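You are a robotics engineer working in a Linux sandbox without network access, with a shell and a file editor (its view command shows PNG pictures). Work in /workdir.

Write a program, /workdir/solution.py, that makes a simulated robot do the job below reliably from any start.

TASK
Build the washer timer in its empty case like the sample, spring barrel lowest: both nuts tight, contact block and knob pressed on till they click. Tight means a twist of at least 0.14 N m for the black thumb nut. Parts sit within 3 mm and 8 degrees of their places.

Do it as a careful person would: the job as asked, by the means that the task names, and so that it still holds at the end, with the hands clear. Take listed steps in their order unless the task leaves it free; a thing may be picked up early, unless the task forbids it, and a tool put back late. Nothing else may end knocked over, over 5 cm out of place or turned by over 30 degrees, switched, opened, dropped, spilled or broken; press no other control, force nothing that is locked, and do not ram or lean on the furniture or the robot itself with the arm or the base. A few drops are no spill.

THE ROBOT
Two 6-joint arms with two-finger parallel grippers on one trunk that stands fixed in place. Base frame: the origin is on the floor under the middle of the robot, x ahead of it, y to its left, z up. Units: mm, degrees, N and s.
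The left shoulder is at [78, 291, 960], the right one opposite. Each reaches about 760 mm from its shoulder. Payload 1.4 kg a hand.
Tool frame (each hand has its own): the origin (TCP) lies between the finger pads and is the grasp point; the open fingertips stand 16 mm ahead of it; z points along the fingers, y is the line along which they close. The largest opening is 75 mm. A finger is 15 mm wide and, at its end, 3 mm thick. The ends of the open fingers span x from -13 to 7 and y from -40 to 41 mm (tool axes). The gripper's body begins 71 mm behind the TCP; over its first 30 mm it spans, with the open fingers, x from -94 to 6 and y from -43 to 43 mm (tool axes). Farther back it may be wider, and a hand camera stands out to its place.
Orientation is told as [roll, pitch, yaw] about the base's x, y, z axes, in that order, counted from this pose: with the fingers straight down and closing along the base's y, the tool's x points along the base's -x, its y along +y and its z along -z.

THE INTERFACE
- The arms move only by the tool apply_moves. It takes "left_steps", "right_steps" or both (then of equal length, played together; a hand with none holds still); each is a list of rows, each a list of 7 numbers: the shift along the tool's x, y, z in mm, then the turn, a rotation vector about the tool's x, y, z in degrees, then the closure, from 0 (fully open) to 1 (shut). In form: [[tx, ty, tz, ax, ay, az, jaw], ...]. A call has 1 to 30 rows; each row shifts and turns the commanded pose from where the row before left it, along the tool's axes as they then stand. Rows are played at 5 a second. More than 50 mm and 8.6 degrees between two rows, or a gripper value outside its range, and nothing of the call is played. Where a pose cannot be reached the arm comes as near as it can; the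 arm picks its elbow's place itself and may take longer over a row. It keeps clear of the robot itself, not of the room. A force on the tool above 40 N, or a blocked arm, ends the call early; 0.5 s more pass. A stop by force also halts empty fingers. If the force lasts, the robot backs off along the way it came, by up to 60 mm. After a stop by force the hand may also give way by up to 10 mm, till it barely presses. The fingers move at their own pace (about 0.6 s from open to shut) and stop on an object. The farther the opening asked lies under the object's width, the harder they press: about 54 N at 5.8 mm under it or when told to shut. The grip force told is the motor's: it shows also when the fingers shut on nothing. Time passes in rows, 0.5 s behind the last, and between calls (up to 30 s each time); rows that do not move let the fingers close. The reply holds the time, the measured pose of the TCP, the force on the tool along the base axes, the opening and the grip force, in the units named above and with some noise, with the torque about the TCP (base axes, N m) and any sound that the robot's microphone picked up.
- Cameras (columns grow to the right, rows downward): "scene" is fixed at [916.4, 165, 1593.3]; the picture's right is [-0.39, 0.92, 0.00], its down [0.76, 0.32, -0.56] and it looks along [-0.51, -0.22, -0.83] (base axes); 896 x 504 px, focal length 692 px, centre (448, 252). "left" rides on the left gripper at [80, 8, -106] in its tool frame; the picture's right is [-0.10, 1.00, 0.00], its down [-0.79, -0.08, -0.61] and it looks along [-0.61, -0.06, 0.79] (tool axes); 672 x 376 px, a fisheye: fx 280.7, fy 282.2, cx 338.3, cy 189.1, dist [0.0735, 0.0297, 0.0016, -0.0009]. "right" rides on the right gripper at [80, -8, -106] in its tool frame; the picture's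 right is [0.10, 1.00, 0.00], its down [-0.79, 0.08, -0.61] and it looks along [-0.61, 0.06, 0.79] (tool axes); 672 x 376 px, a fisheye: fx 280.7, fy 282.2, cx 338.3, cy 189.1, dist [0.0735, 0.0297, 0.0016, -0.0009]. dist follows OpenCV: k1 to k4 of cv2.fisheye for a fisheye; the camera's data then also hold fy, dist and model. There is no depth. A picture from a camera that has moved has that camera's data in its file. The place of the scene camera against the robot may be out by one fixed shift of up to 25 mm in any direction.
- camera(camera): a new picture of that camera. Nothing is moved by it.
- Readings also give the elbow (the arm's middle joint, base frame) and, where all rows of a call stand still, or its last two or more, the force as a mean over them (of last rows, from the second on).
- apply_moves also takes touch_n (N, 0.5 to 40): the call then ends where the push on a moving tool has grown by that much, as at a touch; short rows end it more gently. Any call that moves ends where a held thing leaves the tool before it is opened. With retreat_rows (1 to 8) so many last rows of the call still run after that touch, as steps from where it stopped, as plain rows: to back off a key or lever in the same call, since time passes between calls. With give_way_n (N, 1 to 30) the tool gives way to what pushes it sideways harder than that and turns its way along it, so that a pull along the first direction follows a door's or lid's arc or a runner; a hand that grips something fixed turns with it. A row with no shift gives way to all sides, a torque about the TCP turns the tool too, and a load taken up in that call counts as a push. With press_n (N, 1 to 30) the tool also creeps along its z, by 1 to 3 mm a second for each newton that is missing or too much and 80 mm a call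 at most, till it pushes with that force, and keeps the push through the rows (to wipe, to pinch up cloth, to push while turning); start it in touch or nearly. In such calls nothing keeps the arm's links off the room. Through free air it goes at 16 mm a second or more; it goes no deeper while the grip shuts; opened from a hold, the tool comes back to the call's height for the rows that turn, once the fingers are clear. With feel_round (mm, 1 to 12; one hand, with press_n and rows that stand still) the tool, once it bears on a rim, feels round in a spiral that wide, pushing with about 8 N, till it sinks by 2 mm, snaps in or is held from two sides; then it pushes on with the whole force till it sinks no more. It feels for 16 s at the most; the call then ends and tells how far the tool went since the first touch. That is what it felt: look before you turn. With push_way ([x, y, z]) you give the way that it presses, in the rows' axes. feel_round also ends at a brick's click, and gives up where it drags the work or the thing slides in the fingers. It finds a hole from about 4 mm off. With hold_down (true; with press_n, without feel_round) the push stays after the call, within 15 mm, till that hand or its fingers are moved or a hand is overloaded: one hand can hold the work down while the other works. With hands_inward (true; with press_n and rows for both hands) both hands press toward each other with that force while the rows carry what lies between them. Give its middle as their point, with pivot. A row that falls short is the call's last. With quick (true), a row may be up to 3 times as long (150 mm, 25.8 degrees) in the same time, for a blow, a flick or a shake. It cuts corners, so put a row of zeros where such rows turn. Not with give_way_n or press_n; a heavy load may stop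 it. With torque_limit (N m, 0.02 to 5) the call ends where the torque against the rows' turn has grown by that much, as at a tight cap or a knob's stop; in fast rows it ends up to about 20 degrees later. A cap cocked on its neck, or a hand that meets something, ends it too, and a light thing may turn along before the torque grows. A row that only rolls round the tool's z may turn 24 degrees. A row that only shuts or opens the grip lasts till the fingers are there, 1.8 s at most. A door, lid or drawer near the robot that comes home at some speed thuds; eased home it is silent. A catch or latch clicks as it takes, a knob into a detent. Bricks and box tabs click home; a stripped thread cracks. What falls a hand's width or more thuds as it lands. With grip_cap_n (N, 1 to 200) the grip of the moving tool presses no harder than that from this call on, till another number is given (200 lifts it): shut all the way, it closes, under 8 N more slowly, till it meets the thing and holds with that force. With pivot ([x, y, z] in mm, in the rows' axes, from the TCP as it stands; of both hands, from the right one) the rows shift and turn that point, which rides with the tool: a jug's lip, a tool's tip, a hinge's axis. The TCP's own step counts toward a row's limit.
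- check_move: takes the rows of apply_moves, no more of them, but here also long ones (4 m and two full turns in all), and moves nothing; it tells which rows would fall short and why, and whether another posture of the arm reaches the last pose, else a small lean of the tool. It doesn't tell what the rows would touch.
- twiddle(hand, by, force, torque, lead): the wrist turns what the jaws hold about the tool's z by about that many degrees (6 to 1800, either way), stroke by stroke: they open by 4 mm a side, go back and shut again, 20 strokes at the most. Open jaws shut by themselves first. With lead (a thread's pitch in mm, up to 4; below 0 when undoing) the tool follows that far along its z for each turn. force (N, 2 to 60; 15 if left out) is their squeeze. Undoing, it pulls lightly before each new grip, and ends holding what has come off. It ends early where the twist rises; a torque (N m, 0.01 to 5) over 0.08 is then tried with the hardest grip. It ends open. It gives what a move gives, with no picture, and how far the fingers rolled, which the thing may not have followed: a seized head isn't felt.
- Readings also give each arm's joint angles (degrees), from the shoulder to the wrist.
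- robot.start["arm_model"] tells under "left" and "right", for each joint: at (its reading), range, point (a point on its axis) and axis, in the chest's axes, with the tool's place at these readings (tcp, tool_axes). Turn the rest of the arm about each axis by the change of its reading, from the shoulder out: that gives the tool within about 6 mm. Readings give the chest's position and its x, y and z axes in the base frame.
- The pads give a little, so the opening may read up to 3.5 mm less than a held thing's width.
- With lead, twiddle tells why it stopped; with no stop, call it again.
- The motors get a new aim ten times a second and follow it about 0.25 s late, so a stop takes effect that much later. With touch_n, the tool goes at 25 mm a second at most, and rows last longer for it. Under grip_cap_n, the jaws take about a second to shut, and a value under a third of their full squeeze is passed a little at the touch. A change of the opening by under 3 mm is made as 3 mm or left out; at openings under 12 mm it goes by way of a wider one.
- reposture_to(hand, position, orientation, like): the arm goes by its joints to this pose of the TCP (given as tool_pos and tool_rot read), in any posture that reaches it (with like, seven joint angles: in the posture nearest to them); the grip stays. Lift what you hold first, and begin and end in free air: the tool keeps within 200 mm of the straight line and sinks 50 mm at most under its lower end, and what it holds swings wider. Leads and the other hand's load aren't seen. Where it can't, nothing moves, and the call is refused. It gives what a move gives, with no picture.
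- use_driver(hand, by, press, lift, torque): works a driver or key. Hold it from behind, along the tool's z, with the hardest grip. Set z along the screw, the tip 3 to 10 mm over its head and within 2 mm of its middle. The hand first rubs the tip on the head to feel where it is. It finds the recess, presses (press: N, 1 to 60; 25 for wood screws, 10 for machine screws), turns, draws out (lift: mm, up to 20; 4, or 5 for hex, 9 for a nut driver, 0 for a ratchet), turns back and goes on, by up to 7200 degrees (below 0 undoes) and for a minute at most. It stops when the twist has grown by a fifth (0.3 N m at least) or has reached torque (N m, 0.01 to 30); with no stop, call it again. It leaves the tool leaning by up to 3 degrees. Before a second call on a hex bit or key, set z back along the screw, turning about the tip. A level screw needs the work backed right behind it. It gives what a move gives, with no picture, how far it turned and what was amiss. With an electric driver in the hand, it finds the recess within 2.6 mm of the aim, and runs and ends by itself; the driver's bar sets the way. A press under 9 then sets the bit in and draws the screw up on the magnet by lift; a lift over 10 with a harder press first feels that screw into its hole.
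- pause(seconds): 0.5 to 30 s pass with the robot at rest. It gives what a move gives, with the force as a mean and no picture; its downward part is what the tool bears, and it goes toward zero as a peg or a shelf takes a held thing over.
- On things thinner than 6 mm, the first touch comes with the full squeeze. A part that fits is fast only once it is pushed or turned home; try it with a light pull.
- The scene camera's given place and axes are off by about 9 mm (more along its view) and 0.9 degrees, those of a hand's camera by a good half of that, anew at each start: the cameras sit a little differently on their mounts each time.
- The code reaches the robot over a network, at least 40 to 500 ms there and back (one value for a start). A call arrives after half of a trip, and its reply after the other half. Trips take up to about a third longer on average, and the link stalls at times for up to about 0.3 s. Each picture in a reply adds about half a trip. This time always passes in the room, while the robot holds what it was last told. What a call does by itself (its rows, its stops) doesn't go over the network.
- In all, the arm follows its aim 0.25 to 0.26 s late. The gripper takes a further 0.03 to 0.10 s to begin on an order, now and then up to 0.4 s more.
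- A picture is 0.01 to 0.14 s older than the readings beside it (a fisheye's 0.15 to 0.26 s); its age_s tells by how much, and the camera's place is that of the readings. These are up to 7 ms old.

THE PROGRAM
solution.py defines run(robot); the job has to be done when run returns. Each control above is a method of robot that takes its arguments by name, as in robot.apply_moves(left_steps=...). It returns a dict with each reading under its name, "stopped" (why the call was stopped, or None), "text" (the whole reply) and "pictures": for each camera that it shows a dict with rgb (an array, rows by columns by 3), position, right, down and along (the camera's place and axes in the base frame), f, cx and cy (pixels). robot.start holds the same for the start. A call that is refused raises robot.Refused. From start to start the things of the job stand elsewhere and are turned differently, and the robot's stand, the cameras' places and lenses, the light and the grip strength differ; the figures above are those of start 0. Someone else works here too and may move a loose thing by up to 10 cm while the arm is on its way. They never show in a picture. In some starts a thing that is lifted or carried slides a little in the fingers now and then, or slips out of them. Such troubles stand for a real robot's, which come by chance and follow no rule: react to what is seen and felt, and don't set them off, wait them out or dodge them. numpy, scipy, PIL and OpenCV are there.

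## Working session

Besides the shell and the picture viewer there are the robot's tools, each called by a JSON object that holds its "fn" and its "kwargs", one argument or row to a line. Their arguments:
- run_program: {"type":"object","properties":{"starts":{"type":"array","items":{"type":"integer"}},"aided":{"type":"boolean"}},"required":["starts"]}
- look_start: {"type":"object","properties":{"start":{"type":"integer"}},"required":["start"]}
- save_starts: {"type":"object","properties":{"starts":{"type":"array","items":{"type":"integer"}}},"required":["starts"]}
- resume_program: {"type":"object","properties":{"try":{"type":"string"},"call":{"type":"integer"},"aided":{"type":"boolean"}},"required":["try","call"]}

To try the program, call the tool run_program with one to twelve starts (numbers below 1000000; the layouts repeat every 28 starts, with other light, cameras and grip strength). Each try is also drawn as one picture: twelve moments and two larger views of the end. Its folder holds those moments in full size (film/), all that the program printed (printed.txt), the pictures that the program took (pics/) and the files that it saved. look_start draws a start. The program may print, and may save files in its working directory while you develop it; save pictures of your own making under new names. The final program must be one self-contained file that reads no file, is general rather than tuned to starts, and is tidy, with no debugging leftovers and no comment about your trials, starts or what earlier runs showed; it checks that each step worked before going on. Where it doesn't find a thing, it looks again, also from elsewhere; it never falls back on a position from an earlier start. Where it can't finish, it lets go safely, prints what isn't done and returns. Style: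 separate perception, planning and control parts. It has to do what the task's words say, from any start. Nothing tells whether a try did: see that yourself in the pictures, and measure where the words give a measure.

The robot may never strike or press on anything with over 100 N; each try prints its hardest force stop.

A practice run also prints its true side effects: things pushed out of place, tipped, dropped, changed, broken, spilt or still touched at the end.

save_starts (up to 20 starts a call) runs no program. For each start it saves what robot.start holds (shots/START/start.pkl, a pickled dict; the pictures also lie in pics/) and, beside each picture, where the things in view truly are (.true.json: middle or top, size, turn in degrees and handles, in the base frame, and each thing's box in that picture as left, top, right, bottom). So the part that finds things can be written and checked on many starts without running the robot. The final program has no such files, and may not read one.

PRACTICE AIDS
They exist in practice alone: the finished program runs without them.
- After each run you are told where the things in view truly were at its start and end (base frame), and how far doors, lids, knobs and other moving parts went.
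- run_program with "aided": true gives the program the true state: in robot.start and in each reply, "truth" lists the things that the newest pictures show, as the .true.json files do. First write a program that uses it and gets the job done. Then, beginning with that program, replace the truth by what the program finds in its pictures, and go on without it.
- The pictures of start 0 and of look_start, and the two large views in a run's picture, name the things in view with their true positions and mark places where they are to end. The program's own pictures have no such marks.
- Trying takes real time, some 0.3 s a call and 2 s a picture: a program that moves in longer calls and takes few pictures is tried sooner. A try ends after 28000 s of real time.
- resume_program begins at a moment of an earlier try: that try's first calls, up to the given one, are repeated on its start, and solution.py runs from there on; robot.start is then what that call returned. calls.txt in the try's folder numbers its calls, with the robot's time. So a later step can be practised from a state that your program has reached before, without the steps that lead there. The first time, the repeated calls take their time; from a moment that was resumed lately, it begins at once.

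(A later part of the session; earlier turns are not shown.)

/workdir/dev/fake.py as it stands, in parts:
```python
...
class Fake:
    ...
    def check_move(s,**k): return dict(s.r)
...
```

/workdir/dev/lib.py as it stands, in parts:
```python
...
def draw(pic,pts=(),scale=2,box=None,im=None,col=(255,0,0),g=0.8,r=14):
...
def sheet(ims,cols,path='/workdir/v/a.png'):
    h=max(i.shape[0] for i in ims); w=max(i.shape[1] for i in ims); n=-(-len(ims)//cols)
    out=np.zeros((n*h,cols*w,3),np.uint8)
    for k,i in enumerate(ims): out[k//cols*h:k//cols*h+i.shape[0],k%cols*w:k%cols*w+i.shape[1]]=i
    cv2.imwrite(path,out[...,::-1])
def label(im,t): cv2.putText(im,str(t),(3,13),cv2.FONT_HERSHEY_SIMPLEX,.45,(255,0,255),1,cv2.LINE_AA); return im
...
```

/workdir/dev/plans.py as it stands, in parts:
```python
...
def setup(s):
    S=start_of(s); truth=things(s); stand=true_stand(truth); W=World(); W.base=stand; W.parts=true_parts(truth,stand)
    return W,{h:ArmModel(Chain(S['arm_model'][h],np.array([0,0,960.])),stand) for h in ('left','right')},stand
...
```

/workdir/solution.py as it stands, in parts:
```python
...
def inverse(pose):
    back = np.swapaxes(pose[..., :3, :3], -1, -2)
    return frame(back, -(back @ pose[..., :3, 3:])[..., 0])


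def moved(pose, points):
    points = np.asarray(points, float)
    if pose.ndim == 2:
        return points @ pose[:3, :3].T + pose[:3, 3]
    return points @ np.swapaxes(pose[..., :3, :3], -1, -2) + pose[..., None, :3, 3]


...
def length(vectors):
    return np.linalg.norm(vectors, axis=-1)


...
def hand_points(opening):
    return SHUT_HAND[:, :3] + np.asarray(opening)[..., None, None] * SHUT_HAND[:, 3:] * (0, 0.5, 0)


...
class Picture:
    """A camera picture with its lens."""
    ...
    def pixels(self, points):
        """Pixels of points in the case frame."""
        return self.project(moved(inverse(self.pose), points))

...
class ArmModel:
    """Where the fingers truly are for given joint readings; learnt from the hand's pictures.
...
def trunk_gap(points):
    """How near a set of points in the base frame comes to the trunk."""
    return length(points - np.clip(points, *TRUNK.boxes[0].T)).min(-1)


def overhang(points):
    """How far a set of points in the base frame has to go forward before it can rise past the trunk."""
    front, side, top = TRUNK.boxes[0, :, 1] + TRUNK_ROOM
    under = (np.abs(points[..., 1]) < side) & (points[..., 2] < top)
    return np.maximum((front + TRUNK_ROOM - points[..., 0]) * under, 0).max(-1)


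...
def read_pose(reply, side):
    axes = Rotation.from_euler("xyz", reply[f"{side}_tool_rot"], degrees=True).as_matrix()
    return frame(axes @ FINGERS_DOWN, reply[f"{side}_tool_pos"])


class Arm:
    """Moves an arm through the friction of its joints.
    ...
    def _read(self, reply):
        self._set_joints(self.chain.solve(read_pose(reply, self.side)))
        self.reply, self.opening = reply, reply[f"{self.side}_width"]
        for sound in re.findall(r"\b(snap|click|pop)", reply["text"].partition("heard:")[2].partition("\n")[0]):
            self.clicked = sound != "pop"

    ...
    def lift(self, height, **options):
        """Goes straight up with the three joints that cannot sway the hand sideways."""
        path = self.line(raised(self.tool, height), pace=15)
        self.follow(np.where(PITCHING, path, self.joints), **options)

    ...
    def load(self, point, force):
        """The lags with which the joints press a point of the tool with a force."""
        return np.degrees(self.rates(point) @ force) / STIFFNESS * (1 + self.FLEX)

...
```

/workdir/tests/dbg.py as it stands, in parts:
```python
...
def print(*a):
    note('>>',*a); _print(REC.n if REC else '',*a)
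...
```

View /workdir/runs/042_start305/film.png

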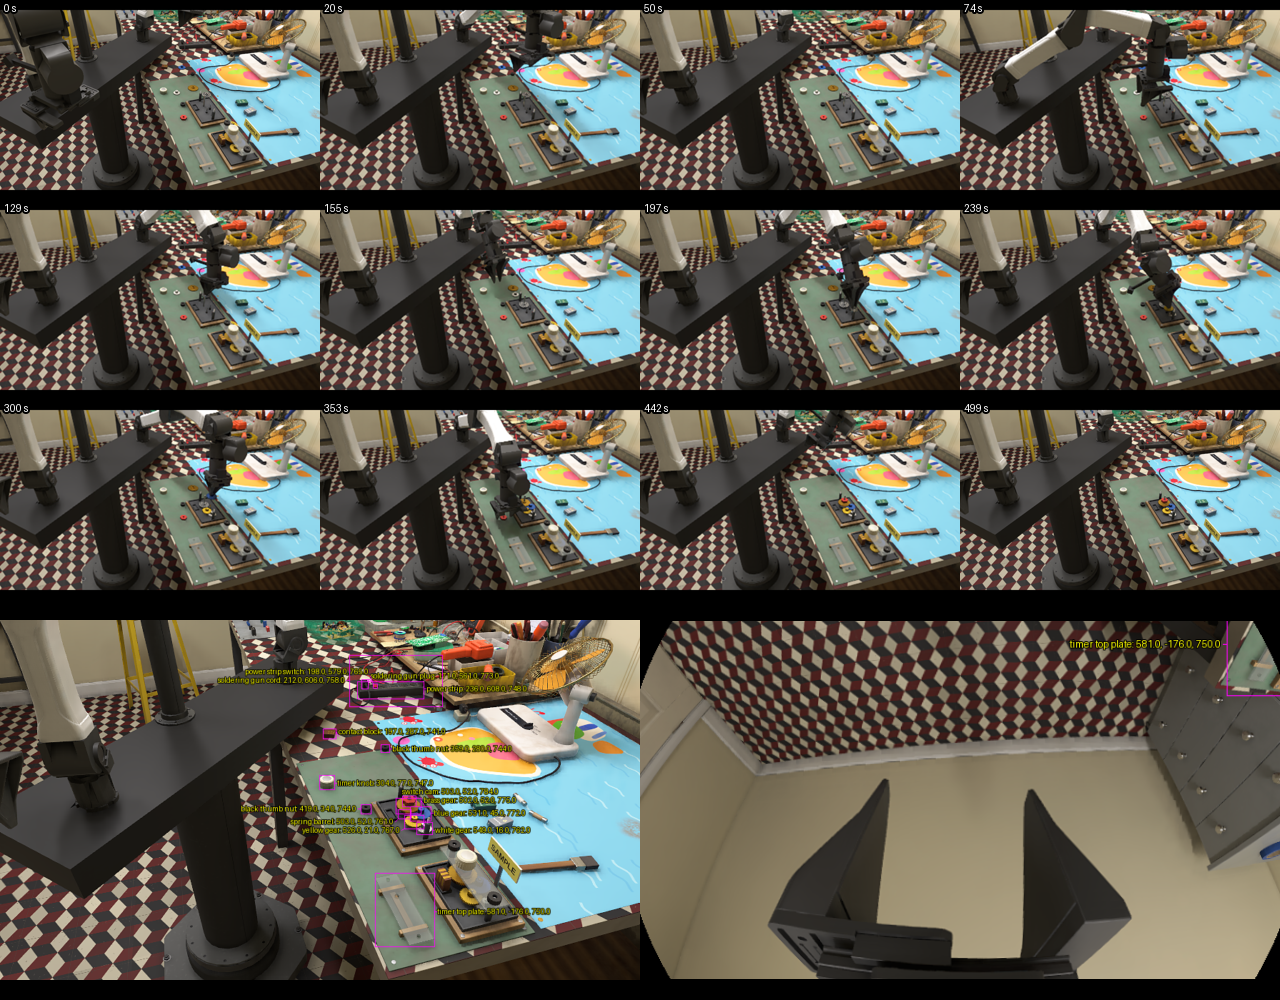

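```bash
cd /workdir; sed -n 1,45p dev/plans.py; for d in runs/*_start*; do s=${d##*start}; if [ $((s%28)) = 25 ] && [ -f $d/notes.txt ]; then echo $d; grep -h "== contact\|>> .*contact\|pulled" $d/notes.txt | cut -c1-200 | head -8; fi; done; echo; for d in runs/*_start*; do s=${d##*start}; if [ $((s%28)) = 26 ] && [ -f $d/notes.txt ]; then echo $d; grep -h "== thumb\|>> \|pulled" $d/notes.txt | cut -c1-200 | head -14; fi; done
```

```text
from lib import *
exec(open('/workdir/tests/rec.py').read()); np.set_printoptions(precision=2)
def things(s):
    t={}
    for c in ['scene','left','right']:
        for th in json.load(open(f'/workdir/shots/{s}/pics/000_{c}.true.json'))['things']: t[(th['name'],tuple(th['centre']))]=th
    return list(t.values())
def true_parts(truth,stand):
    parts=timer_parts(); nuts=0
    for p in parts:
        ts=[t for t in truth if p.name in t['name']]; k=0
        if p.name=='thumb nut': k=nuts; nuts+=1
        if k>=len(ts): continue
        t=ts[k]; c=np.array(t['centre']); p.tilt=t.get('tilt',0)
        if p.name=='contact block': p.pose=stand@upright([*c[:2],c[2]-6],t['yaw']-90)@LYING
        elif p.name=='top plate': p.pose=stand@upright([*c[:2],t['foot_top_z'][0]],t['yaw']+90)
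        else: p.pose=stand@upright([*c[:2],t['foot_top_z'][0]],t['yaw'])
    return parts
def desc(T): return f'{np.degrees(np.arcsin(-T[2,0])):.0f}/{wrapped(np.degrees(np.arctan2(T[1,1],T[0,1]))-90):.0f}'
def setup(s):
    S=start_of(s); truth=things(s); stand=true_stand(truth); W=World(); W.base=stand; W.parts=true_parts(truth,stand)
    return W,{h:ArmModel(Chain(S['arm_model'][h],np.array([0,0,960.])),stand) for h in ('left','right')},stand
if __name__=='__main__':
  for s in map(int,sys.argv[2:]):
    W,models,stand=setup(s); out=[]; t0=time.time()
    for i,p in enumerate(W.parts):
        o=p.name[:5]+f'({p.pose[0,3]:.0f},{p.pose[1,3]:.0f})'
        if str(i) in sys.argv[1].split(','):
          for n in range(5):
            rel=Relief(W.bodies(p)); tr=plan_transfer(p,models,rel)
            if tr is None: o+=' NONE'; break
            o+=f' {tr.side[0].upper()}{tr.cost:.0f}[{desc(tr.start@tr.grip)}>{desc(tr.end@tr.grip)}]'+(f'y{tr.grip[1,3]:.0f}' if 'plate' in p.name else 'e' if tr.width==30.3 else '')
            p.pose=tr.end if abs(lean_of(tr.end)-12)>1 else upright(tr.end[:3,3]*(1,1,0),yaw_of(tr.end))
            if tr.final: break
          if p.fastening=='thread': st=plan_strokes(p,models,Relief(W.bodies(p))); o+=f' ~{st.side[0]}{desc(st.grip)[:-2]}:{st.first-st.last:.0f}'
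          out.append(o)
        p.pose=p.seat
    print(s,f'{time.time()-t0:.0f}s',' | '.join(out),flush=True)
runs/027_start81
160|337 == contact block left 18 [-63.9 411.4 3.0] -40/-30 [-60.0 160.0 1.3] 38/-80 12.0
179|385 == contact block left 3 [-58.5 162.7 0.0] 10/-80 [-35.0 22.0 15.0] 10/0 12.0
runs/039_start193
194|467 >> not done: brass gear, switch cam, contact block, top plate, thumb nut, thumb nut, knob
runs/040_start221
186|362 == contact block left 16 [-63.9 410.4 3.0] -35/-30 [30.0 130.0 1.3] 43/20 4.5
207|407 == contact block left 3 [28.9 129.9 0.0] 10/-160 [-35.0 22.0 15.0] 10/-180 12.0

runs/027_start82
238|465 == thumb nut right 4 [-48.0 -105.0 0.0] 10/-50 [0.0 -60.0 56.7] 10/-30 12.0
351|691 == thumb nut right 10 [-143.0 308.0 -3.0] -30/30 [0.0 60.0 56.7] -30/40 12.0
353|700 >> the thumb nut lies elsewhere
354|702 == thumb nut right 3 [-78.7 320.0 -3.0] 10/70 [0.0 60.0 56.7] 10/-10 12.0
360|711 >> the thumb nut has shifted
361|712 == thumb nut right 3 [-78.7 319.2 -3.0] 10/70 [0.0 60.0 56.7] 10/-10 12.0
367|719 >> the thumb nut has shifted
368|721 == thumb nut right 3 [-78.3 319.8 -3.0] 10/70 [0.0 60.0 56.7] 10/-10 12.0
372|726 >> the thumb nut has shifted
373|728 == thumb nut right 3 [-78.3 319.9 -3.0] 10/70 [0.0 60.0 56.7] 10/-10 12.0
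377|733 >> the thumb nut has shifted
378|735 == thumb nut right 3 [-79.2 319.6 -3.0] 10/70 [0.0 60.0 56.7] 10/-10 12.0
382|740 >> the thumb nut has shifted
383|742 == thumb nut right 3 [-78.4 319.7 -3.0] 10/70 [0.0 60.0 56.7] 10/-10 12.0
runs/033_start138
39|116 >> the right arm did not get where it was sent
267|607 == thumb nut right 10 [-144.0 308.0 -3.0] -30/30 [0.0 -60.0 56.7] -30/30 12.0
297|654 >> the fingers do not get round the thumb nut
299|657 == thumb nut right 10 [-143.7 308.6 -3.0] -30/-30 [0.0 -60.0 56.7] -30/-100 12.0
369|774 >> the right arm did not get where it was sent
381|796 == thumb nut right 12 [-149.0 310.9 -3.0] -25/-1 [0.0 -60.0 56.7] -25/90 12.0
383|802 >> the thumb nut lies elsewhere
384|804 == thumb nut right 50 [-149.2 310.9 9.0] -35/-1 [-0.0 254.1 13.8] 45/90 12.0
414|845 >> the fingers do not get round the thumb nut
416|848 == thumb nut right 51 [-149.7 310.5 9.0] -35/29 [-0.0 254.1 13.8] 45/90 12.0
446|889 >> the fingers do not get round the thumb nut
450|895 == thumb nut right 52 [-149.8 311.0 9.0] -35/-31 [-0.0 254.1 13.8] 45/90 12.0
480|937 >> the fingers do not get round the thumb nut
482|940 == thumb nut right 53 [-150.1 310.0 9.0] -35/-1 [-0.0 254.1 13.8] 45/90 12.0
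runs/034_start166
322|611 == thumb nut right 5 [-48.0 -105.0 0.0] 30/-60 [0.0 -60.0 56.7] 30/-30 12.0
427|831 == thumb nut right 9 [-141.0 308.0 -3.0] -30/0 [0.0 60.0 56.7] -30/40 12.0
557|1106 >> the timer is built
runs/040_start222
249|479 == thumb nut right 5 [-48.0 -105.0 0.0] 30/-60 [0.0 -60.0 56.7] 30/-30 12.0
367|715 == thumb nut right 10 [-142.0 308.0 -3.0] -30/0 [0.0 60.0 56.7] -30/40 12.0
520|1019 >> the timer is built
```

View /workdir/runs/042_start306/film.png

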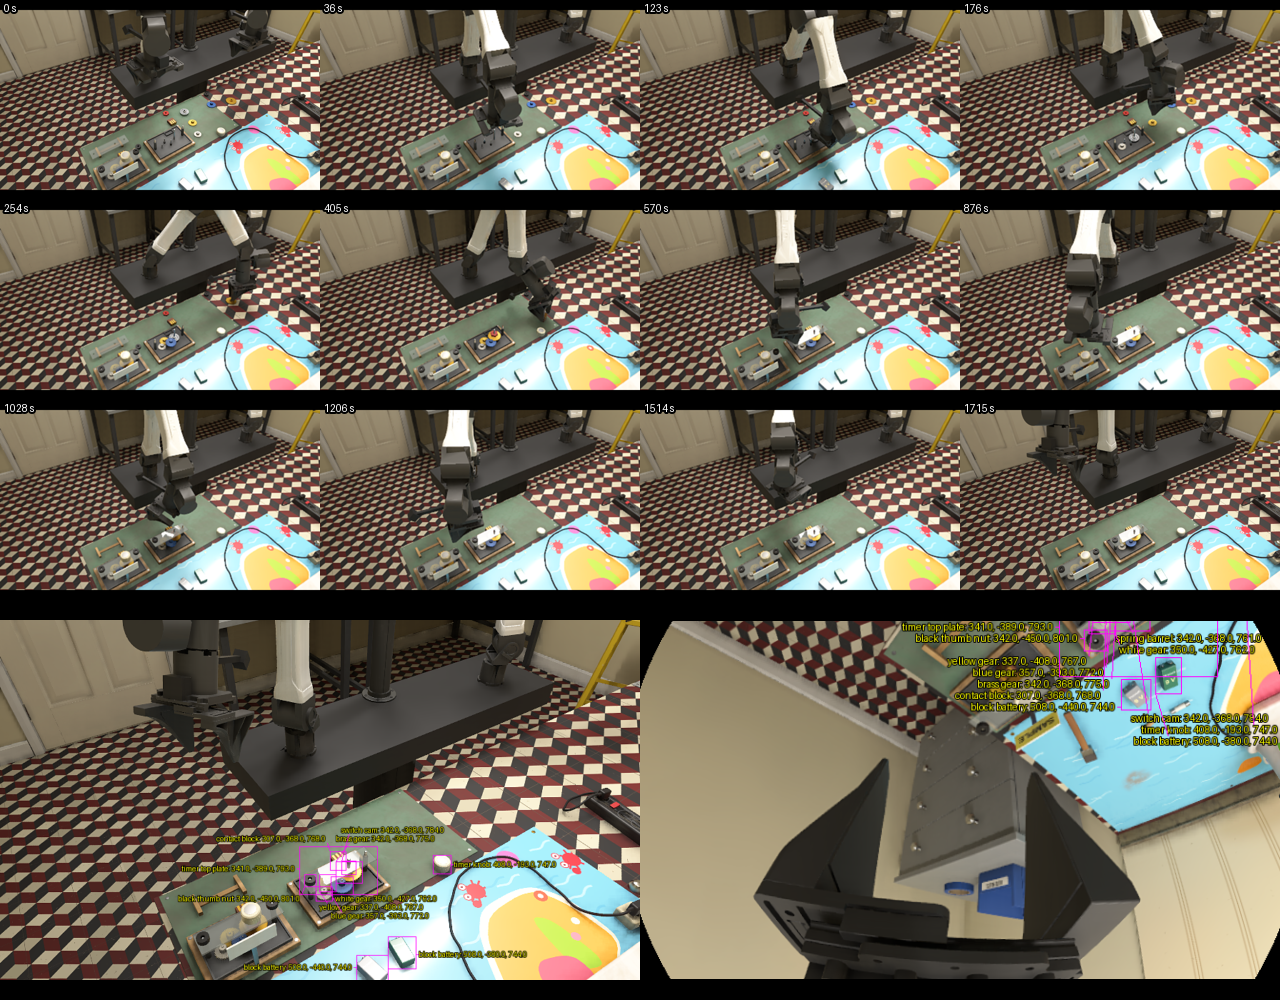

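```bash
cd /workdir; cat runs/042_start306/printed.txt; ls runs/042_start306; sed -n 400,600p runs/042_start306/calls.txt | awk '{printf "%s:%s:%s  ", $1,$2,substr($4,1,3)} END{print ""}'; ls runs/042_start306/pics | grep png | tr '\n' ' '
```

```text
the thumb nut lies elsewhere
the right arm did not get where it was sent
the right arm did not get where it was sent
the right arm did not get where it was sent
the thumb nut lies elsewhere
the right arm did not get where it was sent
the right arm did not get where it was sent
the right arm did not get where it was sent
the thumb nut is not where it was seen
the thumb nut is nowhere to be seen
not done: thumb nut, knob
calls.txt
film
film.png
pics
printed.txt
solution.py
400:885.5:app  401:885.7:cam  402:890.0:app  403:890.2:cam  404:892.4:app  405:892.6:cam  406:895.0:app  407:895.2:cam  408:897.3:app  409:898.8:app  410:900.1:app  411:901.6:app  412:901.8:cam  413:904.1:app  414:904.3:cam  415:906.8:app  416:908.2:app  417:910.2:app  418:911.7:app  419:911.9:cam  420:914.3:app  421:914.5:cam  422:916.9:app  423:918.3:app  424:920.2:app  425:921.1:rep  426:922.8:app  427:923.8:rep  428:925.5:app  429:926.6:rep  430:928.3:app  431:929.2:rep  432:931.0:app  433:931.9:rep  434:933.6:app  435:934.7:rep  436:936.5:app  437:937.5:rep  438:939.2:app  439:940.2:rep  440:941.9:app  441:942.9:rep  442:944.8:app  443:946.0:app  444:947.1:rep  445:949.0:app  446:950.8:app  447:955.3:app  448:955.5:cam  449:958.8:app  450:959.0:cam  451:962.2:app  452:962.5:cam  453:965.5:app  454:965.7:cam  455:970.7:app  456:970.9:cam  457:973.7:app  458:973.9:cam  459:977.0:app  460:977.2:cam  461:1007.9:app  462:1008.1:cam  463:1012.1:app  464:1012.3:cam  465:1016.1:app  466:1016.3:cam  467:1019.8:app  468:1020.0:cam  469:1023.0:app  470:1023.2:cam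  471:1027.8:app  472:1028.0:cam  473:1031.3:app  474:1031.5:cam  475:1034.5:app  476:1034.8:cam  477:1064.3:app  478:1064.5:cam  479:1069.6:app  480:1069.8:cam  481:1072.9:app  482:1073.1:cam  483:1076.3:app  484:1076.5:cam  485:1079.5:app  486:1079.7:cam  487:1086.0:app  488:1086.2:cam  489:1089.0:app  490:1089.2:cam  491:1092.0:app  492:1092.2:cam  493:1117.9:app  494:1118.1:cam  495:1120.4:app  496:1123.2:app  497:1123.4:cam  498:1130.2:app  499:1130.4:cam  500:1136.4:app  501:1136.6:cam  502:1142.6:app  503:1142.8:cam  504:1145.0:app  505:1145.2:cam  506:1147.6:app  507:1147.8:cam  508:1150.5:app  509:1151.9:app  510:1153.0:app  511:1154.6:app  512:1154.8:cam  513:1157.1:app  514:1158.5:app  515:1158.7:cam  516:1161.1:app  517:1162.1:app  518:1163.4:app  519:1165.1:app  520:1165.3:cam  521:1167.7:app  522:1167.9:cam  523:1170.3:app  524:1171.8:app  525:1173.6:app  526:1174.6:rep  527:1176.3:app  528:1177.3:rep  529:1179.0:app  530:1180.1:rep  531:1182.1:app  532:1183.0:rep  533:1184.9:app  534:1186.0:rep  535:1187.8:app  536:1188.9:rep  537:1190.9:app  538:1191.8:rep  539:1193.8:app  540:1194.7:rep  541:1196.6:app  542:1197.6:rep  543:1199.7:app  544:1201.4:app  545:1202.4:rep  546:1204.5:app  547:1206.3:app  548:1212.4:app  549:1212.7:cam  550:1216.1:app  551:1216.4:cam  552:1219.7:app  553:1219.8:cam  554:1222.9:app  555:1223.1:cam  556:1228.0:app  557:1228.2:cam  558:1231.0:app  559:1231.2:cam  560:1234.5:app  561:1234.7:cam  562:1263.4:app  563:1263.6:cam  564:1267.7:app  565:1267.9:cam  566:1271.7:app  567:1271.9:cam  568:1275.3:app  569:1275.5:cam  570:1278.5:app  571:1278.7:cam  572:1283.3:app  573:1283.5:cam  574:1286.8:app  575:1287.0:cam  576:1290.1:app  577:1290.3:cam  578:1322.2:app  579:1322.4:cam  580:1327.5:app  581:1327.7:cam  582:1330.8:app  583:1331.0:cam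  584:1334.2:app  585:1334.5:cam  586:1337.6:app  587:1337.8:cam  588:1344.0:app  589:1344.2:cam  590:1347.0:app  591:1347.2:cam  592:1350.1:app  593:1350.3:cam  594:1379.4:app  595:1379.6:cam  596:1382.0:app  597:1384.8:app  598:1385.0:cam  599:1388.5:app  600:1388.7:cam  
000_left.png 000_right.png 000_scene.png 006_scene.png 010_right.png 012_right.png 016_right.png 019_right.png 021_right.png 024_right.png 026_right.png 029_right.png 031_right.png 034_right.png 038_right.png 040_right.png 044_right.png 051_right.png 054_right.png 061_right.png 064_right.png 066_right.png 069_right.png 071_right.png 077_right.png 080_right.png 086_right.png 090_right.png 092_right.png 094_right.png 100_right.png 102_right.png 108_right.png 111_right.png 113_right.png 115_right.png 122_right.png 124_right.png 130_right.png 133_right.png 135_right.png 138_right.png 144_right.png 146_right.png 152_right.png 155_right.png 157_right.png 159_right.png 167_right.png 169_right.png 175_right.png 178_right.png 180_right.png 183_right.png 185_right.png 190_right.png 198_right.png 201_right.png 203_right.png 208_right.png 215_right.png 217_right.png 219_right.png 225_right.png 227_right.png 235_right.png 237_right.png 239_right.png 242_right.png 244_right.png 246_right.png 248_right.png 250_right.png 253_right.png 255_right.png 257_right.png 262_right.png 264_right.png 270_right.png 272_right.png 274_right.png 276_right.png 281_right.png 283_right.png 285_right.png 289_right.png 292_right.png 294_right.png 296_right.png 326_right.png 358_right.png 388_right.png 391_right.png 393_right.png 395_right.png 398_right.png 400_right.png 409_right.png 411_right.png 416_right.png 418_right.png 421_right.png 423_right.png 425_right.png 427_right.png 429_right.png 432_right.png 434_right.png 436_right.png 438_right.png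 440_right.png 444_right.png 446_right.png 448_right.png 450_right.png 452_right.png 454_right.png 459_right.png 461_right.png 466_right.png 468_right.png 496_right.png 498_right.png 500_right.png 502_right.png 504_right.png 507_right.png 509_right.png 511_right.png 513_right.png 515_right.png 517_right.png 519_right.png 522_right.png 524_right.png 526_right.png 528_right.png 530_right.png 532_right.png 534_right.png 536_right.png 539_right.png 541_right.png 543_right.png 545_right.png 548_right.png 550_right.png 552_right.png 554_right.png 557_right.png 559_right.png 564_right.png 567_right.png 572_right.png 574_right.png 602_right.png 604_right.png 606_right.png 608_right.png 610_right.png 612_right.png 614_right.png 616_right.png 618_right.png 621_right.png 623_right.png 625_right.png 627_right.png 629_right.png 631_right.png 633_right.png 635_right.png 637_right.png 639_right.png 641_right.png 644_right.png 646_right.png 648_right.png 650_right.png 653_right.png 655_right.png 657_right.png 659_right.png 661_right.png 663_right.png 665_right.png 668_right.png 670_right.png 672_right.png 674_right.png 676_right.png 678_right.png 680_right.png 682_right.png 684_right.png 686_right.png 688_right.png 690_right.png 692_right.png 695_right.png 697_right.png 699_right.png 701_right.png 703_right.png 705_right.png 707_right.png 709_right.png 711_right.png 713_right.png 715_right.png 718_right.png 720_right.png 722_right.png 724_right.png 726_right.png 728_right.png 730_right.png 732_right.png 734_right.png 736_right.png 738_right.png 740_right.png 742_right.png 744_right.png 746_right.png 749_right.png 751_right.png 
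```

{"fn": "save_starts", "kwargs": {
  "starts": [305,306]
}}

```text
shots/305: start.pkl, pics/000_scene.true.json, pics/000_right.true.json, pics/000_left.true.json
shots/306: start.pkl, pics/000_scene.true.json, pics/000_right.true.json, pics/000_left.true.json
```

```bash
cd /workdir; cat dev/lib.py | head -50; cat src/30_kinematics.py; grep -n "TRUNK" src/15_things.py; grep -n "def shut_hand" -B6 -A28 src/15_things.py
```

```text
"""dev: load the source parts as one namespace"""
import glob,sys,pickle,json,os,time
_src=''.join(open(f).read() for f in sorted(glob.glob('/workdir/src/[0-9]*.py')))+'\ndef note(*a): print(*a)\n'
open('/tmp/_all.py','w').write(_src)
exec(compile(_src,'/tmp/_all.py','exec'))
np.set_printoptions(suppress=True,precision=2,linewidth=200)
def start_of(s): return pickle.load(open(f'/workdir/shots/{s}/start.pkl','rb'))
def rpy2R(r): return Rotation.from_euler('xyz',r,degrees=True).as_matrix()@FINGERS_DOWN
def read_pose(r,h): return frame(rpy2R(r[h+'_tool_rot']),r[h+'_tool_pos'])
def draw(pic,pts=(),scale=2,box=None,im=None,col=(255,0,0),g=0.8,r=14):
    H,W=pic.image.shape[:2]; box=np.array(box if box is not None else (0,0,W,H)).astype(int)
    if im is None:
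        M=np.array([[scale,0,(0.5-box[0])*scale-.5],[0,scale,(0.5-box[1])*scale-.5]],float)
        im=cv2.warpAffine((255*pic.image**g).astype(np.uint8),M,(int((box[2]-box[0])*scale),int((box[3]-box[1])*scale)),flags=cv2.INTER_CUBIC)
    for u in pts:
        q=(u-box[:2]+.5)*scale-.5
        if np.abs(q).max()<5000: cv2.circle(im,(int(round(q[0]*16)),int(round(q[1]*16))),r,col,-1,cv2.LINE_AA,4)
    return im
def sheet(ims,cols,path='/workdir/v/a.png'):
    h=max(i.shape[0] for i in ims); w=max(i.shape[1] for i in ims); n=-(-len(ims)//cols)
    out=np.zeros((n*h,cols*w,3),np.uint8)
    for k,i in enumerate(ims): out[k//cols*h:k//cols*h+i.shape[0],k%cols*w:k%cols*w+i.shape[1]]=i
    cv2.imwrite(path,out[...,::-1])
def label(im,t): cv2.putText(im,str(t),(3,13),cv2.FONT_HERSHEY_SIMPLEX,.45,(255,0,255),1,cv2.LINE_AA); return im
def load(run):
    L=pickle.load(open(f'/workdir/runs/{run}/log.pkl','rb'))
    for n,kw,r,ps in L['log']:
        for p in ps.values(): p['enc']=p['rgb']
    return L
def picture_of(p): return Picture({**p,'rgb':cv2.imdecode(p['enc'],1)})
# ======================================================================================
# Planning: the arms' kinematics
# ======================================================================================

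REAL_JOINTS = [0, 1, 3, 4, 5, 6]    # of the seven that the readings list
SHOULDER, ELBOW = 1, 2
PITCHING = np.array([False, True, True, True, False, False])     # the joints with level, parallel axes
UNFOLDING = np.array([0, -0.5, 1, -0.5, 0, 0])                   # the motion that changes the reach alone
STIFFNESS = np.array([1400.0, 1400, 1400, 175, 175, 175])        # N mm per degree that a joint trails its aim


class Chain:
    """An arm as its readings describe it, in the robot's base frame."""

    def __init__(self, model, chest):
        self.at = np.array(model["at"])[REAL_JOINTS]
        self.limits = np.array(model["range"])[REAL_JOINTS]
        self.points = np.array(model["point"])[REAL_JOINTS] + chest
        self.axes = unit(np.array(model["axis"])[REAL_JOINTS])
        tool = Rotation.from_matrix(np.array(model["tool_axes"]).T).as_matrix()
        self.tool = frame(tool, np.array(model["tcp"]) + chest)

        wrist = self.points[4] + self.axes[4] * (self.axes[4] @ (self.points[5] - self.points[4]))
        self.wrist, self.roll_axis = moved(inverse(self.tool), wrist), self.axes[5] @ tool
        plane = np.cross(self.axes[1], UP) + 1j * UP
        shoulder, upper, lower, link = np.diff([*self.points[:4], wrist], axis=0) @ plane
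        self.links = shoulder, abs(upper), abs(lower), link / (self.axes[4] @ plane)
        self.zeros = self._angles(self.tool) - self.at

    def walk(self, joints):
        """The tool's pose, and the axis and a point of each joint."""
        turns = turn((joints - self.at)[..., None] * self.axes)
        links = frame(turns, self.points - (turns @ self.points[..., None])[..., 0])
        pose, axes, points = np.broadcast_to(np.eye(4), joints.shape[:-1] + (4, 4)), [], []
        for k in range(6):
            axes.append(pose[..., :3, :3] @ self.axes[k])
            points.append(pose[..., :3, :3] @ self.points[k] + pose[..., :3, 3])
            pose = pose @ links[..., k, :, :]
        return pose @ self.tool, np.stack(axes, -2), np.stack(points, -2)

    def pose(self, joints):
        return self.walk(joints)[0]

    def loads(self, joints):
        """How the hand's weight turns each joint; 1 for a level lever of 300 mm."""
        pose, axes, points = self.walk(joints)
        return np.cross(axes, moved(pose, [(-44, 0, -120)]) - points)[..., 2] / 300

    def _angles(self, poses):
        """Each joint's angle, counted from a zero of the arm's geometry."""
        roll_axis = poses[..., :3, :3] @ self.roll_axis
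        wrist = poses[..., :3, :3] @ self.wrist + poses[..., :3, 3] - self.points[0]
        outward = unit(wrist * (1, 1, 0))
        pitch_axis = np.cross(UP, outward)
        swing_axis = unit(np.cross(pitch_axis, roll_axis))

        def in_plane(vector):
            return np.sum(vector * outward, -1) + 1j * vector[..., 2]

        def about(axis, first, second):
            return np.arctan2(np.sum(axis * np.cross(first, second), -1), np.sum(first * second, -1))

        shoulder, upper, lower, link = self.links
        span = in_plane(wrist) - link * in_plane(swing_axis) - shoulder
        bend = np.arccos(np.clip((np.abs(span) ** 2 - upper ** 2 - lower ** 2) / (2 * upper * lower), -1, 0.995))
        rise = np.angle(span) - np.angle(upper + lower * np.exp(-1j * bend))
        return np.degrees(np.stack([
            np.arctan2(outward[..., 1], outward[..., 0]) * np.sign(self.axes[0, 2]), -rise, bend,
            rise - bend - np.angle(in_plane(swing_axis)), about(swing_axis, pitch_axis, roll_axis),
            about(roll_axis, swing_axis, poses[..., :3, 0])], -1))

    def solve(self, poses):
        """The elbow-up joints for the poses; the arm is stretched towards those out of its reach."""
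        middle = self.limits.mean(1)
        return middle + wrapped(self._angles(poses) - self.zeros - middle)


class ArmModel:
    """Where the fingers truly are for given joint readings; learnt from the hand's pictures.

    The state holds a step of the arm's stand, an offset for each joint, the sag of four joints under
    the hand's weight, a step of the tool, and a last step that is forgotten as the arm moves on.
    """
    STAND, OFFSET, SAG, TOOL, LOCAL = slice(0, 6), slice(6, 12), slice(12, 16), slice(16, 22), slice(22, 28)
    LOCAL_DOUBT = spread(0.9, 0.25)

    def __init__(self, chain, stand):
        self.chain = chain
        self.shoulder = frame(origin=chain.points[1])
        self.stand, self.shoulder_at = stand, moved(stand, chain.points[0])
        self.state = np.zeros(28)
        self.doubt = np.diag(np.r_[[20] * 3, [1.5] * 3, 1, 1, 1.5, 3, 3, 3, [1.5] * 4, [1.5] * 3, [0.6] * 3,
                                   np.zeros(6)] ** 2)
        self.doubt[self.LOCAL, self.LOCAL] = self.LOCAL_DOUBT
        self.seen_at = None

    def _memory(self, joints):
        if self.seen_at is None:
            return np.zeros(joints.shape[:-1])
        return np.exp(-0.5 * (length(joints - self.seen_at) / 25) ** 2 - 0.03)

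    def base(self, state=None):
        """The pose of the robot's base in the case frame."""
        step = nudge((self.state if state is None else state)[..., self.STAND])
        return self.stand @ self.shoulder @ step @ inverse(self.shoulder)

    def _errors(self, joints, state=None):
        """The true stand, what is to be added to the joint readings, and the step of the tool."""
        if state is None:
            state = np.tile(self.state, joints.shape[:-1] + (1,))
            state[..., self.LOCAL] *= self._memory(joints)[..., None]
        offset = state[..., self.OFFSET].copy()
        offset[..., 1:5] += state[..., self.SAG] * self.chain.loads(joints)[..., 1:5]
        return self.base(state), offset, nudge(state[..., self.TOOL] + state[..., self.LOCAL])

    def tool(self, joints, state=None):
        """The tool's pose in the case frame."""
        stand, offset, step = self._errors(joints, state)
        return stand @ self.chain.pose(joints + offset) @ step

    def joints_for(self, poses, rounds=3):
        """The joint readings at which the tool is at the poses."""
        joints = self.chain.at
        for _ in range(rounds):
            stand, offset, step = self._errors(joints)
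            joints = self.chain.solve(inverse(stand) @ poses @ inverse(step)) - offset
        return joints

    def _slopes(self, joints, state):
        poses = self.tool(joints, state + np.vstack([np.zeros(28), 1e-3 * np.eye(28)]))
        return poses[0], step_of(inverse(poses[0]) @ poses[1:]).T * 1e3

    def _carried_to(self, joints):
        keep = np.ones(28)
        keep[self.LOCAL] = memory = self._memory(joints)
        doubt = self.doubt * np.outer(keep, keep)
        doubt[self.LOCAL, self.LOCAL] += (1 - memory ** 2) * self.LOCAL_DOUBT
        return self.state * keep, doubt

    def doubt_at(self, joints):
        """The covariance of the tool's pose as a step in its own frame."""
        state, doubt = self._carried_to(joints)
        slopes = self._slopes(joints, state)[1]
        return slopes @ doubt @ slopes.T

    def learn(self, joints, tool, information, jolt=0.0):
        """Takes in a measured tool pose; the higher the jolt, the more of the error is taken as passing."""
        noise = np.linalg.inv(information + 1e-6 * np.eye(6)) + spread(0.1, 0.04)
        before, doubt = self._carried_to(joints)
        doubt[self.LOCAL, self.LOCAL] += jolt * self.LOCAL_DOUBT
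        state = before
        for _ in range(4):
            pose, slopes = self._slopes(joints, state)
            gain = doubt @ slopes.T @ np.linalg.inv(slopes @ doubt @ slopes.T + noise)
            state = before + gain @ (step_of(inverse(pose) @ tool) + slopes @ (state - before))
        doubt = doubt - gain @ slopes @ doubt
        self.state, self.doubt, self.seen_at = state, (doubt + doubt.T) / 2, joints.copy()



58:TRUNK = Solid([(-60, 180, -445, 445, 800, 850, "unknown")])     # in the robot's base frame; it may overhang the mat
81-    """The far rim of a finger's pad and the near outer edge of the finger, in the tool frame."""
82-    rim = np.c_[PAD_RIM[:, 0], np.full(len(PAD_RIM), side * opening / 2), PAD_RIM[:, 1]]
83-    z, thickness = FINGER_THICKNESS.T
84-    return rim, np.c_[np.full(len(z), FINGER_BACK), side * (opening / 2 + thickness), z]
85-
86-
87:def shut_hand():
88-    """Points over the fingers and, with some room to spare, over the gripper, its camera and the wrist.
89-
90-    A fourth column tells to which side a point moves as the fingers open.
91-    """
92-    points = []
93-    for z in (FINGERTIP[2], HEEL[2], *np.arange(11, -30, -3), *np.arange(-32, -72, -6)):
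94-        front = np.interp(-z, (-FINGERTIP[2], -HEEL[2], 50), (FINGERTIP[0], HEEL[0], -95))
95-        back = FINGER_BACK if z < 14 else FINGERTIP[0] + FINGERTIP[2] - z
96-        thickness = np.interp(-z, -FINGER_THICKNESS[:, 0], FINGER_THICKNESS[:, 1])
97-        for x in np.linspace(front, back, int(min(2 + (back - front) / 4, 9))):
98-            points += [(x, side * out, z, side) for side in (-1, 1) for out in (0, thickness)]
99-    points += [(x, y, -68, 0) for x in np.linspace(-98, 10, 9) for y in np.linspace(-48, 48, 7)]
100-    ball = unit(np.array([(x, y, z) for x in (0, 1, 2) for y in (-2, -1, 0, 1, 2) for z in (-2, -1, 1, 2)]))
101-    for centre, radius in ((CAMERA_AT, 24), ((20, 0, -130), 35), ((-44, 0, -190), 55)):
102-        points += [(*point, 0) for point in centre + radius * ball]
103-    return np.array(points)
104-
105-
106-SHUT_HAND = shut_hand()
107-
108-
109-def hand_points(opening):
110-    return SHUT_HAND[:, :3] + np.asarray(opening)[..., None, None] * SHUT_HAND[:, 3:] * (0, 0.5, 0)
111-
112-
113-# ======================================================================================
114-# The parts and the ways to hold them
115-# ======================================================================================
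```

```bash
cd /workdir; cat dev/../tests/rec.py | grep -n "def true_stand" -A12; cat src/[0-9]*.py > solution.py; python3 - <<'E'
import sys,pickle; sys.path.insert(0,'/workdir/dev')
import os; os.chdir('/workdir/dev')
exec(open('/workdir/dev/plans.py').read().split("if __name__")[0])
W,models,stand=setup(306); pickle.dump(stand,open('/workdir/dev/stand306.pkl','wb'))
E
cat >> solution.py <<'E'
import pickle
np.set_printoptions(suppress=True,precision=1,linewidth=200)
def note(*a): print(*a)
def brief(r): return ' | '.join(l for l in r['text'].split('\n') if l and not l.startswith(('left','chest','truth','right_elbow','right_wrist')))
def run(robot):
    print(brief(robot.start))
    class R:
        start=pickle.load(open('/workdir/shots/306/start.pkl','rb')); Refused=robot.Refused
        def __getattr__(s,n):
            def f(**k):
                r=getattr(robot,n)(**k); print(n,brief(r)); return r
            return f
    arm=Arm(R(),'right'); arm.model=ArmModel(arm.chain,pickle.load(open('/workdir/dev/stand306.pkl','rb'))); arm._read(robot.start); arm.closure=1.0
    T=read_pose(robot.start,'right'); print(T, trunk_gap(moved(T,hand_points(18))), overhang(moved(T,hand_points(18))))
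    for way in ((0,0,5),(5,0,0),(4,0,2),(3,0,4),(0,5,0),(0,-5,0)):
        r=robot.check_move(right_steps=[[*map(float,np.array(way)@T[:3,:3]),0,0,0,1]]*10); print(way,r['text'])
    try: arm.lift(15)
    except Trouble as t: print(t)
E
```

```text
16:def true_stand(truth):
17-    pl=[t for t in truth if 'plate' in t['name']][0]; d=0 if pl['yaw']<-70 else 45
18-    return inverse(upright(np.array(pl['centre'])+about_z(d)@[106.1,194.7,-12],d))
19-def true_pose(truth,name,stand,k=0):
20-    t=[t for t in truth if name in t['name']][k]
21-    return stand@upright([*t['centre'][:2],t['foot_top_z'][0]],t['yaw'])
22-def dump_state(obj,path,robot):
23-    class P(pickle.Pickler):
24-        def persistent_id(s,o):
25-            if o is robot: return ('robot',)
26-            if isinstance(o,type) and globals().get(o.__name__) is o: return ('cls',o.__name__)
27-    with open(path,'wb') as f: P(f).dump(obj)
28-def load_state(path,robot):
```

{"fn": "resume_program", "kwargs": {
  "try": "042_start306",
  "call": 423
}}

```text
start 306: the program ran to its end; ended at 928 s after 12 calls; force stops 0; side effects: none; picture: runs/044_start306/film.png
truly, at the start (base frame, mm): spring barrel middle [239.0, -242.0, 746.0], turned 13.0 degrees; white gear middle [364.0, -272.0, 745.0], turned -139.0 degrees; yellow gear middle [305.0, -249.0, 745.0], turned -156.0 degrees; blue gear middle [263.0, -109.0, 745.0], turned 94.0 degrees; brass gear middle [291.0, -14.0, 740.0], turned -32.0 degrees; switch cam middle [200.0, -311.0, 742.0], turned -107.0 degrees; timer top plate middle [238.0, -585.0, 750.0], turned -89.0 degrees; contact block middle [256.0, -319.0, 744.0], turned 91.0 degrees; black thumb nut middle [198.0, -81.0, 741.0], turned -99.0 degrees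; black thumb nut middle [294.0, -495.0, 744.0], turned 137.0 degrees; timer knob middle [408.0, -193.0, 747.0], turned 9.0 degrees; block battery middle [508.0, -440.0, 744.0], turned 100.0 degrees; block battery middle [508.0, -380.0, 744.0], turned 80.0 degrees; soldering gun plug middle [468.0, 225.0, 773.0], turned -99.0 degrees; power strip switch middle [500.0, 220.0, 765.0], turned to 12.0 degrees (shut -12.0, open 12.0); soldering gun cord middle [529.0, 229.0, 758.0]
truly, at the end (base frame, mm): spring barrel middle [342.0, -368.0, 761.0], turned -37.0 degrees; white gear middle [350.0, -427.0, 762.0], turned 112.0 degrees; yellow gear middle [337.0, -408.0, 767.0], turned 116.0 degrees; blue gear middle [357.0, -393.0, 772.0], turned -86.0 degrees; brass gear middle [342.0, -368.0, 775.0], turned -143.0 degrees; switch cam middle [342.0, -368.0, 784.0], turned -110.0 degrees; timer top plate middle [341.0, -389.0, 793.0], turned -90.0 degrees; contact block middle [307.0, -368.0, 768.0], turned 90.0 degrees; black thumb nut middle [74.0, -140.0, 56.0], turned -157.0 degrees; black thumb nut middle [342.0, -450.0, 801.0], turned 110.0 degrees; timer knob middle [408.0, -193.0, 747.0], turned 9.0 degrees; block battery middle [508.0, -440.0, 744.0], turned 100.0 degrees; dusting brush middle [539.0, -568.0, 741.0], turned -10.0 degrees; block battery middle [508.0, -380.0, 744.0], turned 80.0 degrees; cartridge fuse middle [598.0, -441.0, 741.0], turned -70.0 degrees; fan cord middle [573.0, -187.0, 742.0]
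truly, parts that move: power strip switch turns from -12 (shut) to 12 (open) degrees: 12 at the start, 12 to 12 on the way, 12 at the end
 814.8] | right_tool_rot: [0.7, -10.2, -91.1] | right_force: [0.5, 1.1, 4.1] | right_mean force: [0.77, 0.47, 3.91] | right_width: 19.9 | right_grasp_force: 50.9 | right_joint angles: [-40.0, 29.6, 0.0, 105.2, 38.2, 97.5, 50.5] | right joints allow a turn about the tool's z of: [60.0, -180.0]
[[   0.     1.     0.   350.1]
 [   1.    -0.    -0.2 -528.1]
 [  -0.2    0.    -1.   814.8]
 [   0.     0.     0.     1. ]] 138.99739782726198 0.0
(0, 0, 5) every row is in reach
(5, 0, 0) every row is in reach
(4, 0, 2) every row is in reach
(3, 0, 4) every row is in reach
(0, 5, 0) every row is in reach
(0, -5, 0) every row is in reach
reposture_to time_s: 920.5 | right_tool_pos: [350.4, -527.8, 815.2] | right_tool_rot: [0.8, -10.3, -91.1] | right_force: [-0.5, 1.4, 0.4] | right_width: 19.9 | right_grasp_force: 50.9 | right_joint angles: [-40.0, 29.6, 0.0, 105.1, 38.2, 97.5, 50.6]
apply_moves time_s: 922.2 | right_tool_pos: [349.4, -527.0, 816.5] | right_tool_rot: [0.7, -10.0, -91.0] | right_force: [1.1, 1.2, -12.3] | right_width: 19.9 | right_grasp_force: 50.8 | right_joint angles: [-40.0, 29.4, 0.0, 105.0, 38.7, 97.4, 50.5] | right joints allow a turn about the tool's z of: [60.0, -170.0]
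  short [-0.2 -1.5 -1.5  3.1  0.  -0. ]
reposture_to time_s: 923.2 | right_tool_pos: [350.6, -527.3, 815.4] | right_tool_rot: [0.8, -10.2, -91.0] | right_force: [2.9, -0.9, -3.3] | right_width: 19.9 | right_grasp_force: 51.0 | right_joint angles: [-39.9, 29.5, 0.0, 105.1, 38.3, 97.5, 50.6]
apply_moves time_s: 924.9 | right_tool_pos: [350.1, -526.6, 816.6] | right_tool_rot: [0.5, -10.2, -90.9] | right_force: [-0.1, 0.7, -12.9] | right_width: 19.9 | right_grasp_force: 50.6 | right_joint angles: [-39.8, 29.4, 0.0, 105.0, 38.8, 97.6, 50.6] | right joints allow a turn about the tool's z of: [60.0, -180.0]
  short [-0.3 -1.6 -1.4  3.   0.  -0.1]
reposture_to time_s: 925.9 | right_tool_pos: [351.0, -526.9, 815.4] | right_tool_rot: [0.7, -10.3, -90.9] | right_force: [1.7, -0.1, -4.3] | right_width: 19.9 | right_grasp_force: 50.9 | right_joint angles: [-39.8, 29.6, 0.0, 105.1, 38.3, 97.5, 50.6]
apply_moves time_s: 927.6 | right_tool_pos: [349.4, -527.0, 816.7] | right_tool_rot: [0.6, -10.0, -91.0] | right_force: [1.9, 1.1, -13.8] | right_width: 19.9 | right_grasp_force: 50.6 | right_joint angles: [-40.0, 29.4, 0.0, 105.0, 38.8, 97.4, 50.5] | right joints allow a turn about the tool's z of: [60.0, -170.0]
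  short [-0.2 -1.5 -1.4  3.  -0.  -0. ]
the right arm did not get where it was sent
```

```bash
cd /workdir; cp bak/final_n.py solution.py; sed -n 343,456p src/25_finding.py; cd dev; cat > crops.py <<'E'
exec(open('/workdir/dev/lib.py').read())
run=sys.argv[1]; P=np.array(eval(sys.argv[2]),float); n0,n1=int(sys.argv[3]),int(sys.argv[4]); ims=[]
for f in sorted(glob.glob(f'/workdir/runs/{run}/pics/*.png')):
    n=int(os.path.basename(f)[:3])
    if not n0<=n<=n1: continue
    d=json.load(open(f[:-4]+'.json')); d=d.get('camera',d) if isinstance(d.get('camera'),dict) else d
    pic=Picture({**d,'rgb':cv2.imread(f)[...,::-1].copy()}); pic.pose=pic.told
    q=moved(inverse(pic.pose),P); c=pic.pixels(P); H,W=pic.image.shape[:2]
    if q[2]>0 and 0<c[0]<W and 0<c[1]<H:
        h=max(30,45*280/length(q)); ims.append(label(draw(pic,[],70/h,(c[0]-h,c[1]-h,c[0]+h,c[1]+h)),n))
sheet(ims,10); print(len(ims))
E
python3 crops.py 042_start306 "(198,-81,741)" 0 480
```

```text
def is_propped(part, pose):
    return part.kind == "plate" and part.is_toppled(pose)


def lies_askew(part, pose):
    """Tells whether a part leans on the edge of the mat, or the top plate on anything."""
    if is_propped(part, pose):
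        return True
    corners, middle = moved(pose, part.corners), moved(pose, part.solid.middle)
    return corners[:, 2].min() < 7 and ground_at(corners).max() > ground_at(0.8 * middle + 0.2 * corners).min()


def stance_of(part, pose):
    """The stance into which a part falls from a pose."""
    return max(part.stances, key=lambda stance: stance[2, :3] @ pose[2, :3] + 0.45 * (stance is part.stances[0]))


def settled(part, pose):
    """The pose in which a part that is left at about this pose comes to rest."""
    if is_propped(part, pose):
        return pose
    stance = stance_of(part, pose)
    pose = pose @ inverse(stance)
    x, y, z = pose[:3, 3]
    ledge = next((height for height in (PLATE_AT[2], FLOOR) if abs(z - height) < 3), z)
    return upright((x, y, ground_at(pose[:3, 3]) if z < 7 or lean_of(pose) > 30 else ledge), yaw_of(pose)) @ stance


def sight_near(picture, part, expected, others, wide=False):
    """(score, pose) of the best sighting of a part close to an expected pose, or widely around it."""
    yaws = {"round": ([0], [0]), "plate": (np.r_[-12:13:3], np.r_[-90:90:4]),
            "block": (np.r_[-12:13:3, 168:193:3], np.r_[0:360:4])}[part.kind][wide]
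    area = around(moved(expected, part.solid.middle), 120 if wide else 20)
    found = sight_part(picture, part, turned(expected, yaws), area, others)[0]
    note(f"   sight {found[0]:.2f}", found[1][:3, 3] - expected[:3, 3])  #DBG
    return found


def sight_again(picture, part, expected, others):
    """(score, pose) of a part that is expected at a pose; it may have tipped over or been moved."""
    if is_propped(part, expected):
        return fit_resting(picture, part, expected, 1, others).support - 0.35, expected
    best = sight_near(picture, part, expected, others)
    may_have_tipped = moved(expected, part.corners)[:, 2].min() < 7 and (part.touched or not part.hub)
    if part.kind != "plate" and (may_have_tipped or part.is_toppled(expected)):
        sightings = sight_stances(picture, part, expected, others)
        if part.is_toppled(expected):
            best = next(found for found in sightings if stance_of(part, found[1]) is stance_of(part, expected))
        tipped = max(sightings, key=lambda sighting: sighting[0])
        alike = part.hub or part.is_toppled(expected) or unit((picture.pose - expected)[:3, 3])[2] > 0.95
        margin = 1.5 if alike and part.is_toppled(tipped[1]) else 1.15
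        note(f"   stance {tipped[0]:.2f} lean {lean_of(tipped[1]):.0f}")  #DBG
        best = tipped if tipped[0] > max(margin * best[0] + 0.05, 0.2) else best
    if best[0] < SURE_SCORE:
        farther = sight_near(picture, part, expected, others, wide=True)
        best = farther if farther[0] > max(1.5 * best[0], LEAST_SCORE) else best
    return best


def fit_resting(picture, part, pose, sink, others):
    """Fits a part that rests on something at about that pose; sink is the doubt of the camera's height."""
    rest = settled(part, pose)
    askew, ray = lies_askew(part, rest), unit(moved(pose, part.solid.middle) - picture.pose[:3, 3])
    start, lean = (pose, 7) if askew else (frame(rest[:3, :3], pose[:3, 3]), 0.5)
    shifts = (1.5, 1.5, 1)
    if ray[2] < -0.35:      # steep enough to tell the distance from the height of the ground
        start, shifts = shifted(start, ray * (rest - pose)[2, 3] / ray[2]), (4, 4, sink / 2 + askew)
    doubt = along_own_axes(start, spread(shifts, (lean, lean, 3 if part.has_heading(rest) else 0.01)))
    vague = start[:3, 1] if part.kind == "plate" else unit(ray * (1, 1, 0))
    fits = [fit_part(picture, part, shifted(start, along * vague), doubt, others, (6, 4, 3, 2, 1.5))
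            for along in (0, -4, 4)]
    fit = max(fits, key=lambda fit: fit.support + (0.1 if part.round else 0.02) * (fit is fits[0]))
    note(f"   fit {fit.support:.2f}/{fit.count} sink {sink:.1f}", fit.pose[:3, 3] - pose[:3, 3], fit.pose[:3, 3], f"lean {lean_of(fit.pose):.0f} ray {ray[2]:.2f}")  #DBG
    return fit


def hiding_places(part, anywhere):
    """The stances and areas in which a loose part is looked for."""
    if part.kind == "plate":
        on_trestle = turned(upright(PLATE_AT), np.r_[-6:7:3, 174:187:3]), around(np.array(PLATE_AT), 30)
        return [on_trestle] + [(turned(HERE, np.r_[0:360:3]), WORKPLACE)] * anywhere
    stances = [HERE[None]] if part.round else [ALL_ROUND @ LYING, ALL_ROUND]
    return [(stances[0], WORKPLACE)] + [(raised(poses, FLOOR), IN_CASE) for poses in stances if anywhere]


class World:
    """What is known about the parts."""

    def __init__(self):
        self.parts = timer_parts()
        self.base = None        # the robot's
        self.false_leads = []

    def loose_bodies(self, without=None):
        """Everything but the housings and the mat."""
        parts = [(p.solid, p.pose) for p in self.parts if p is not without and p.pose is not None]
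        return [*FURNITURE, (TRUNK, self.base), *parts]

    def bodies(self, without=None):
        return HOUSINGS + self.loose_bodies(without)

    def bodies_before(self, part):
        """All but the part, as it will be when the parts before it are built in."""
        turn_of = self.parts.index(part)
        waiting = [(p.solid, p.pose) for p in self.parts[turn_of + 1:] if p.pose is not None]
        return HOUSINGS + FURNITURE + [(p.solid, p.seat) for p in self.parts[:turn_of]] + waiting

    def neighbours_of(self, part):
        """The loose parts close to a part, the nearest first."""
        gaps = {other: length((other.pose - part.pose)[:2, 3]) for other in self.parts
                if other is not part and other.pose is not None and not other.mounted}
        return sorted((other for other in gaps if gaps[other] < 100), key=gaps.get)

    def is_taken(self, part, pose):
48
```

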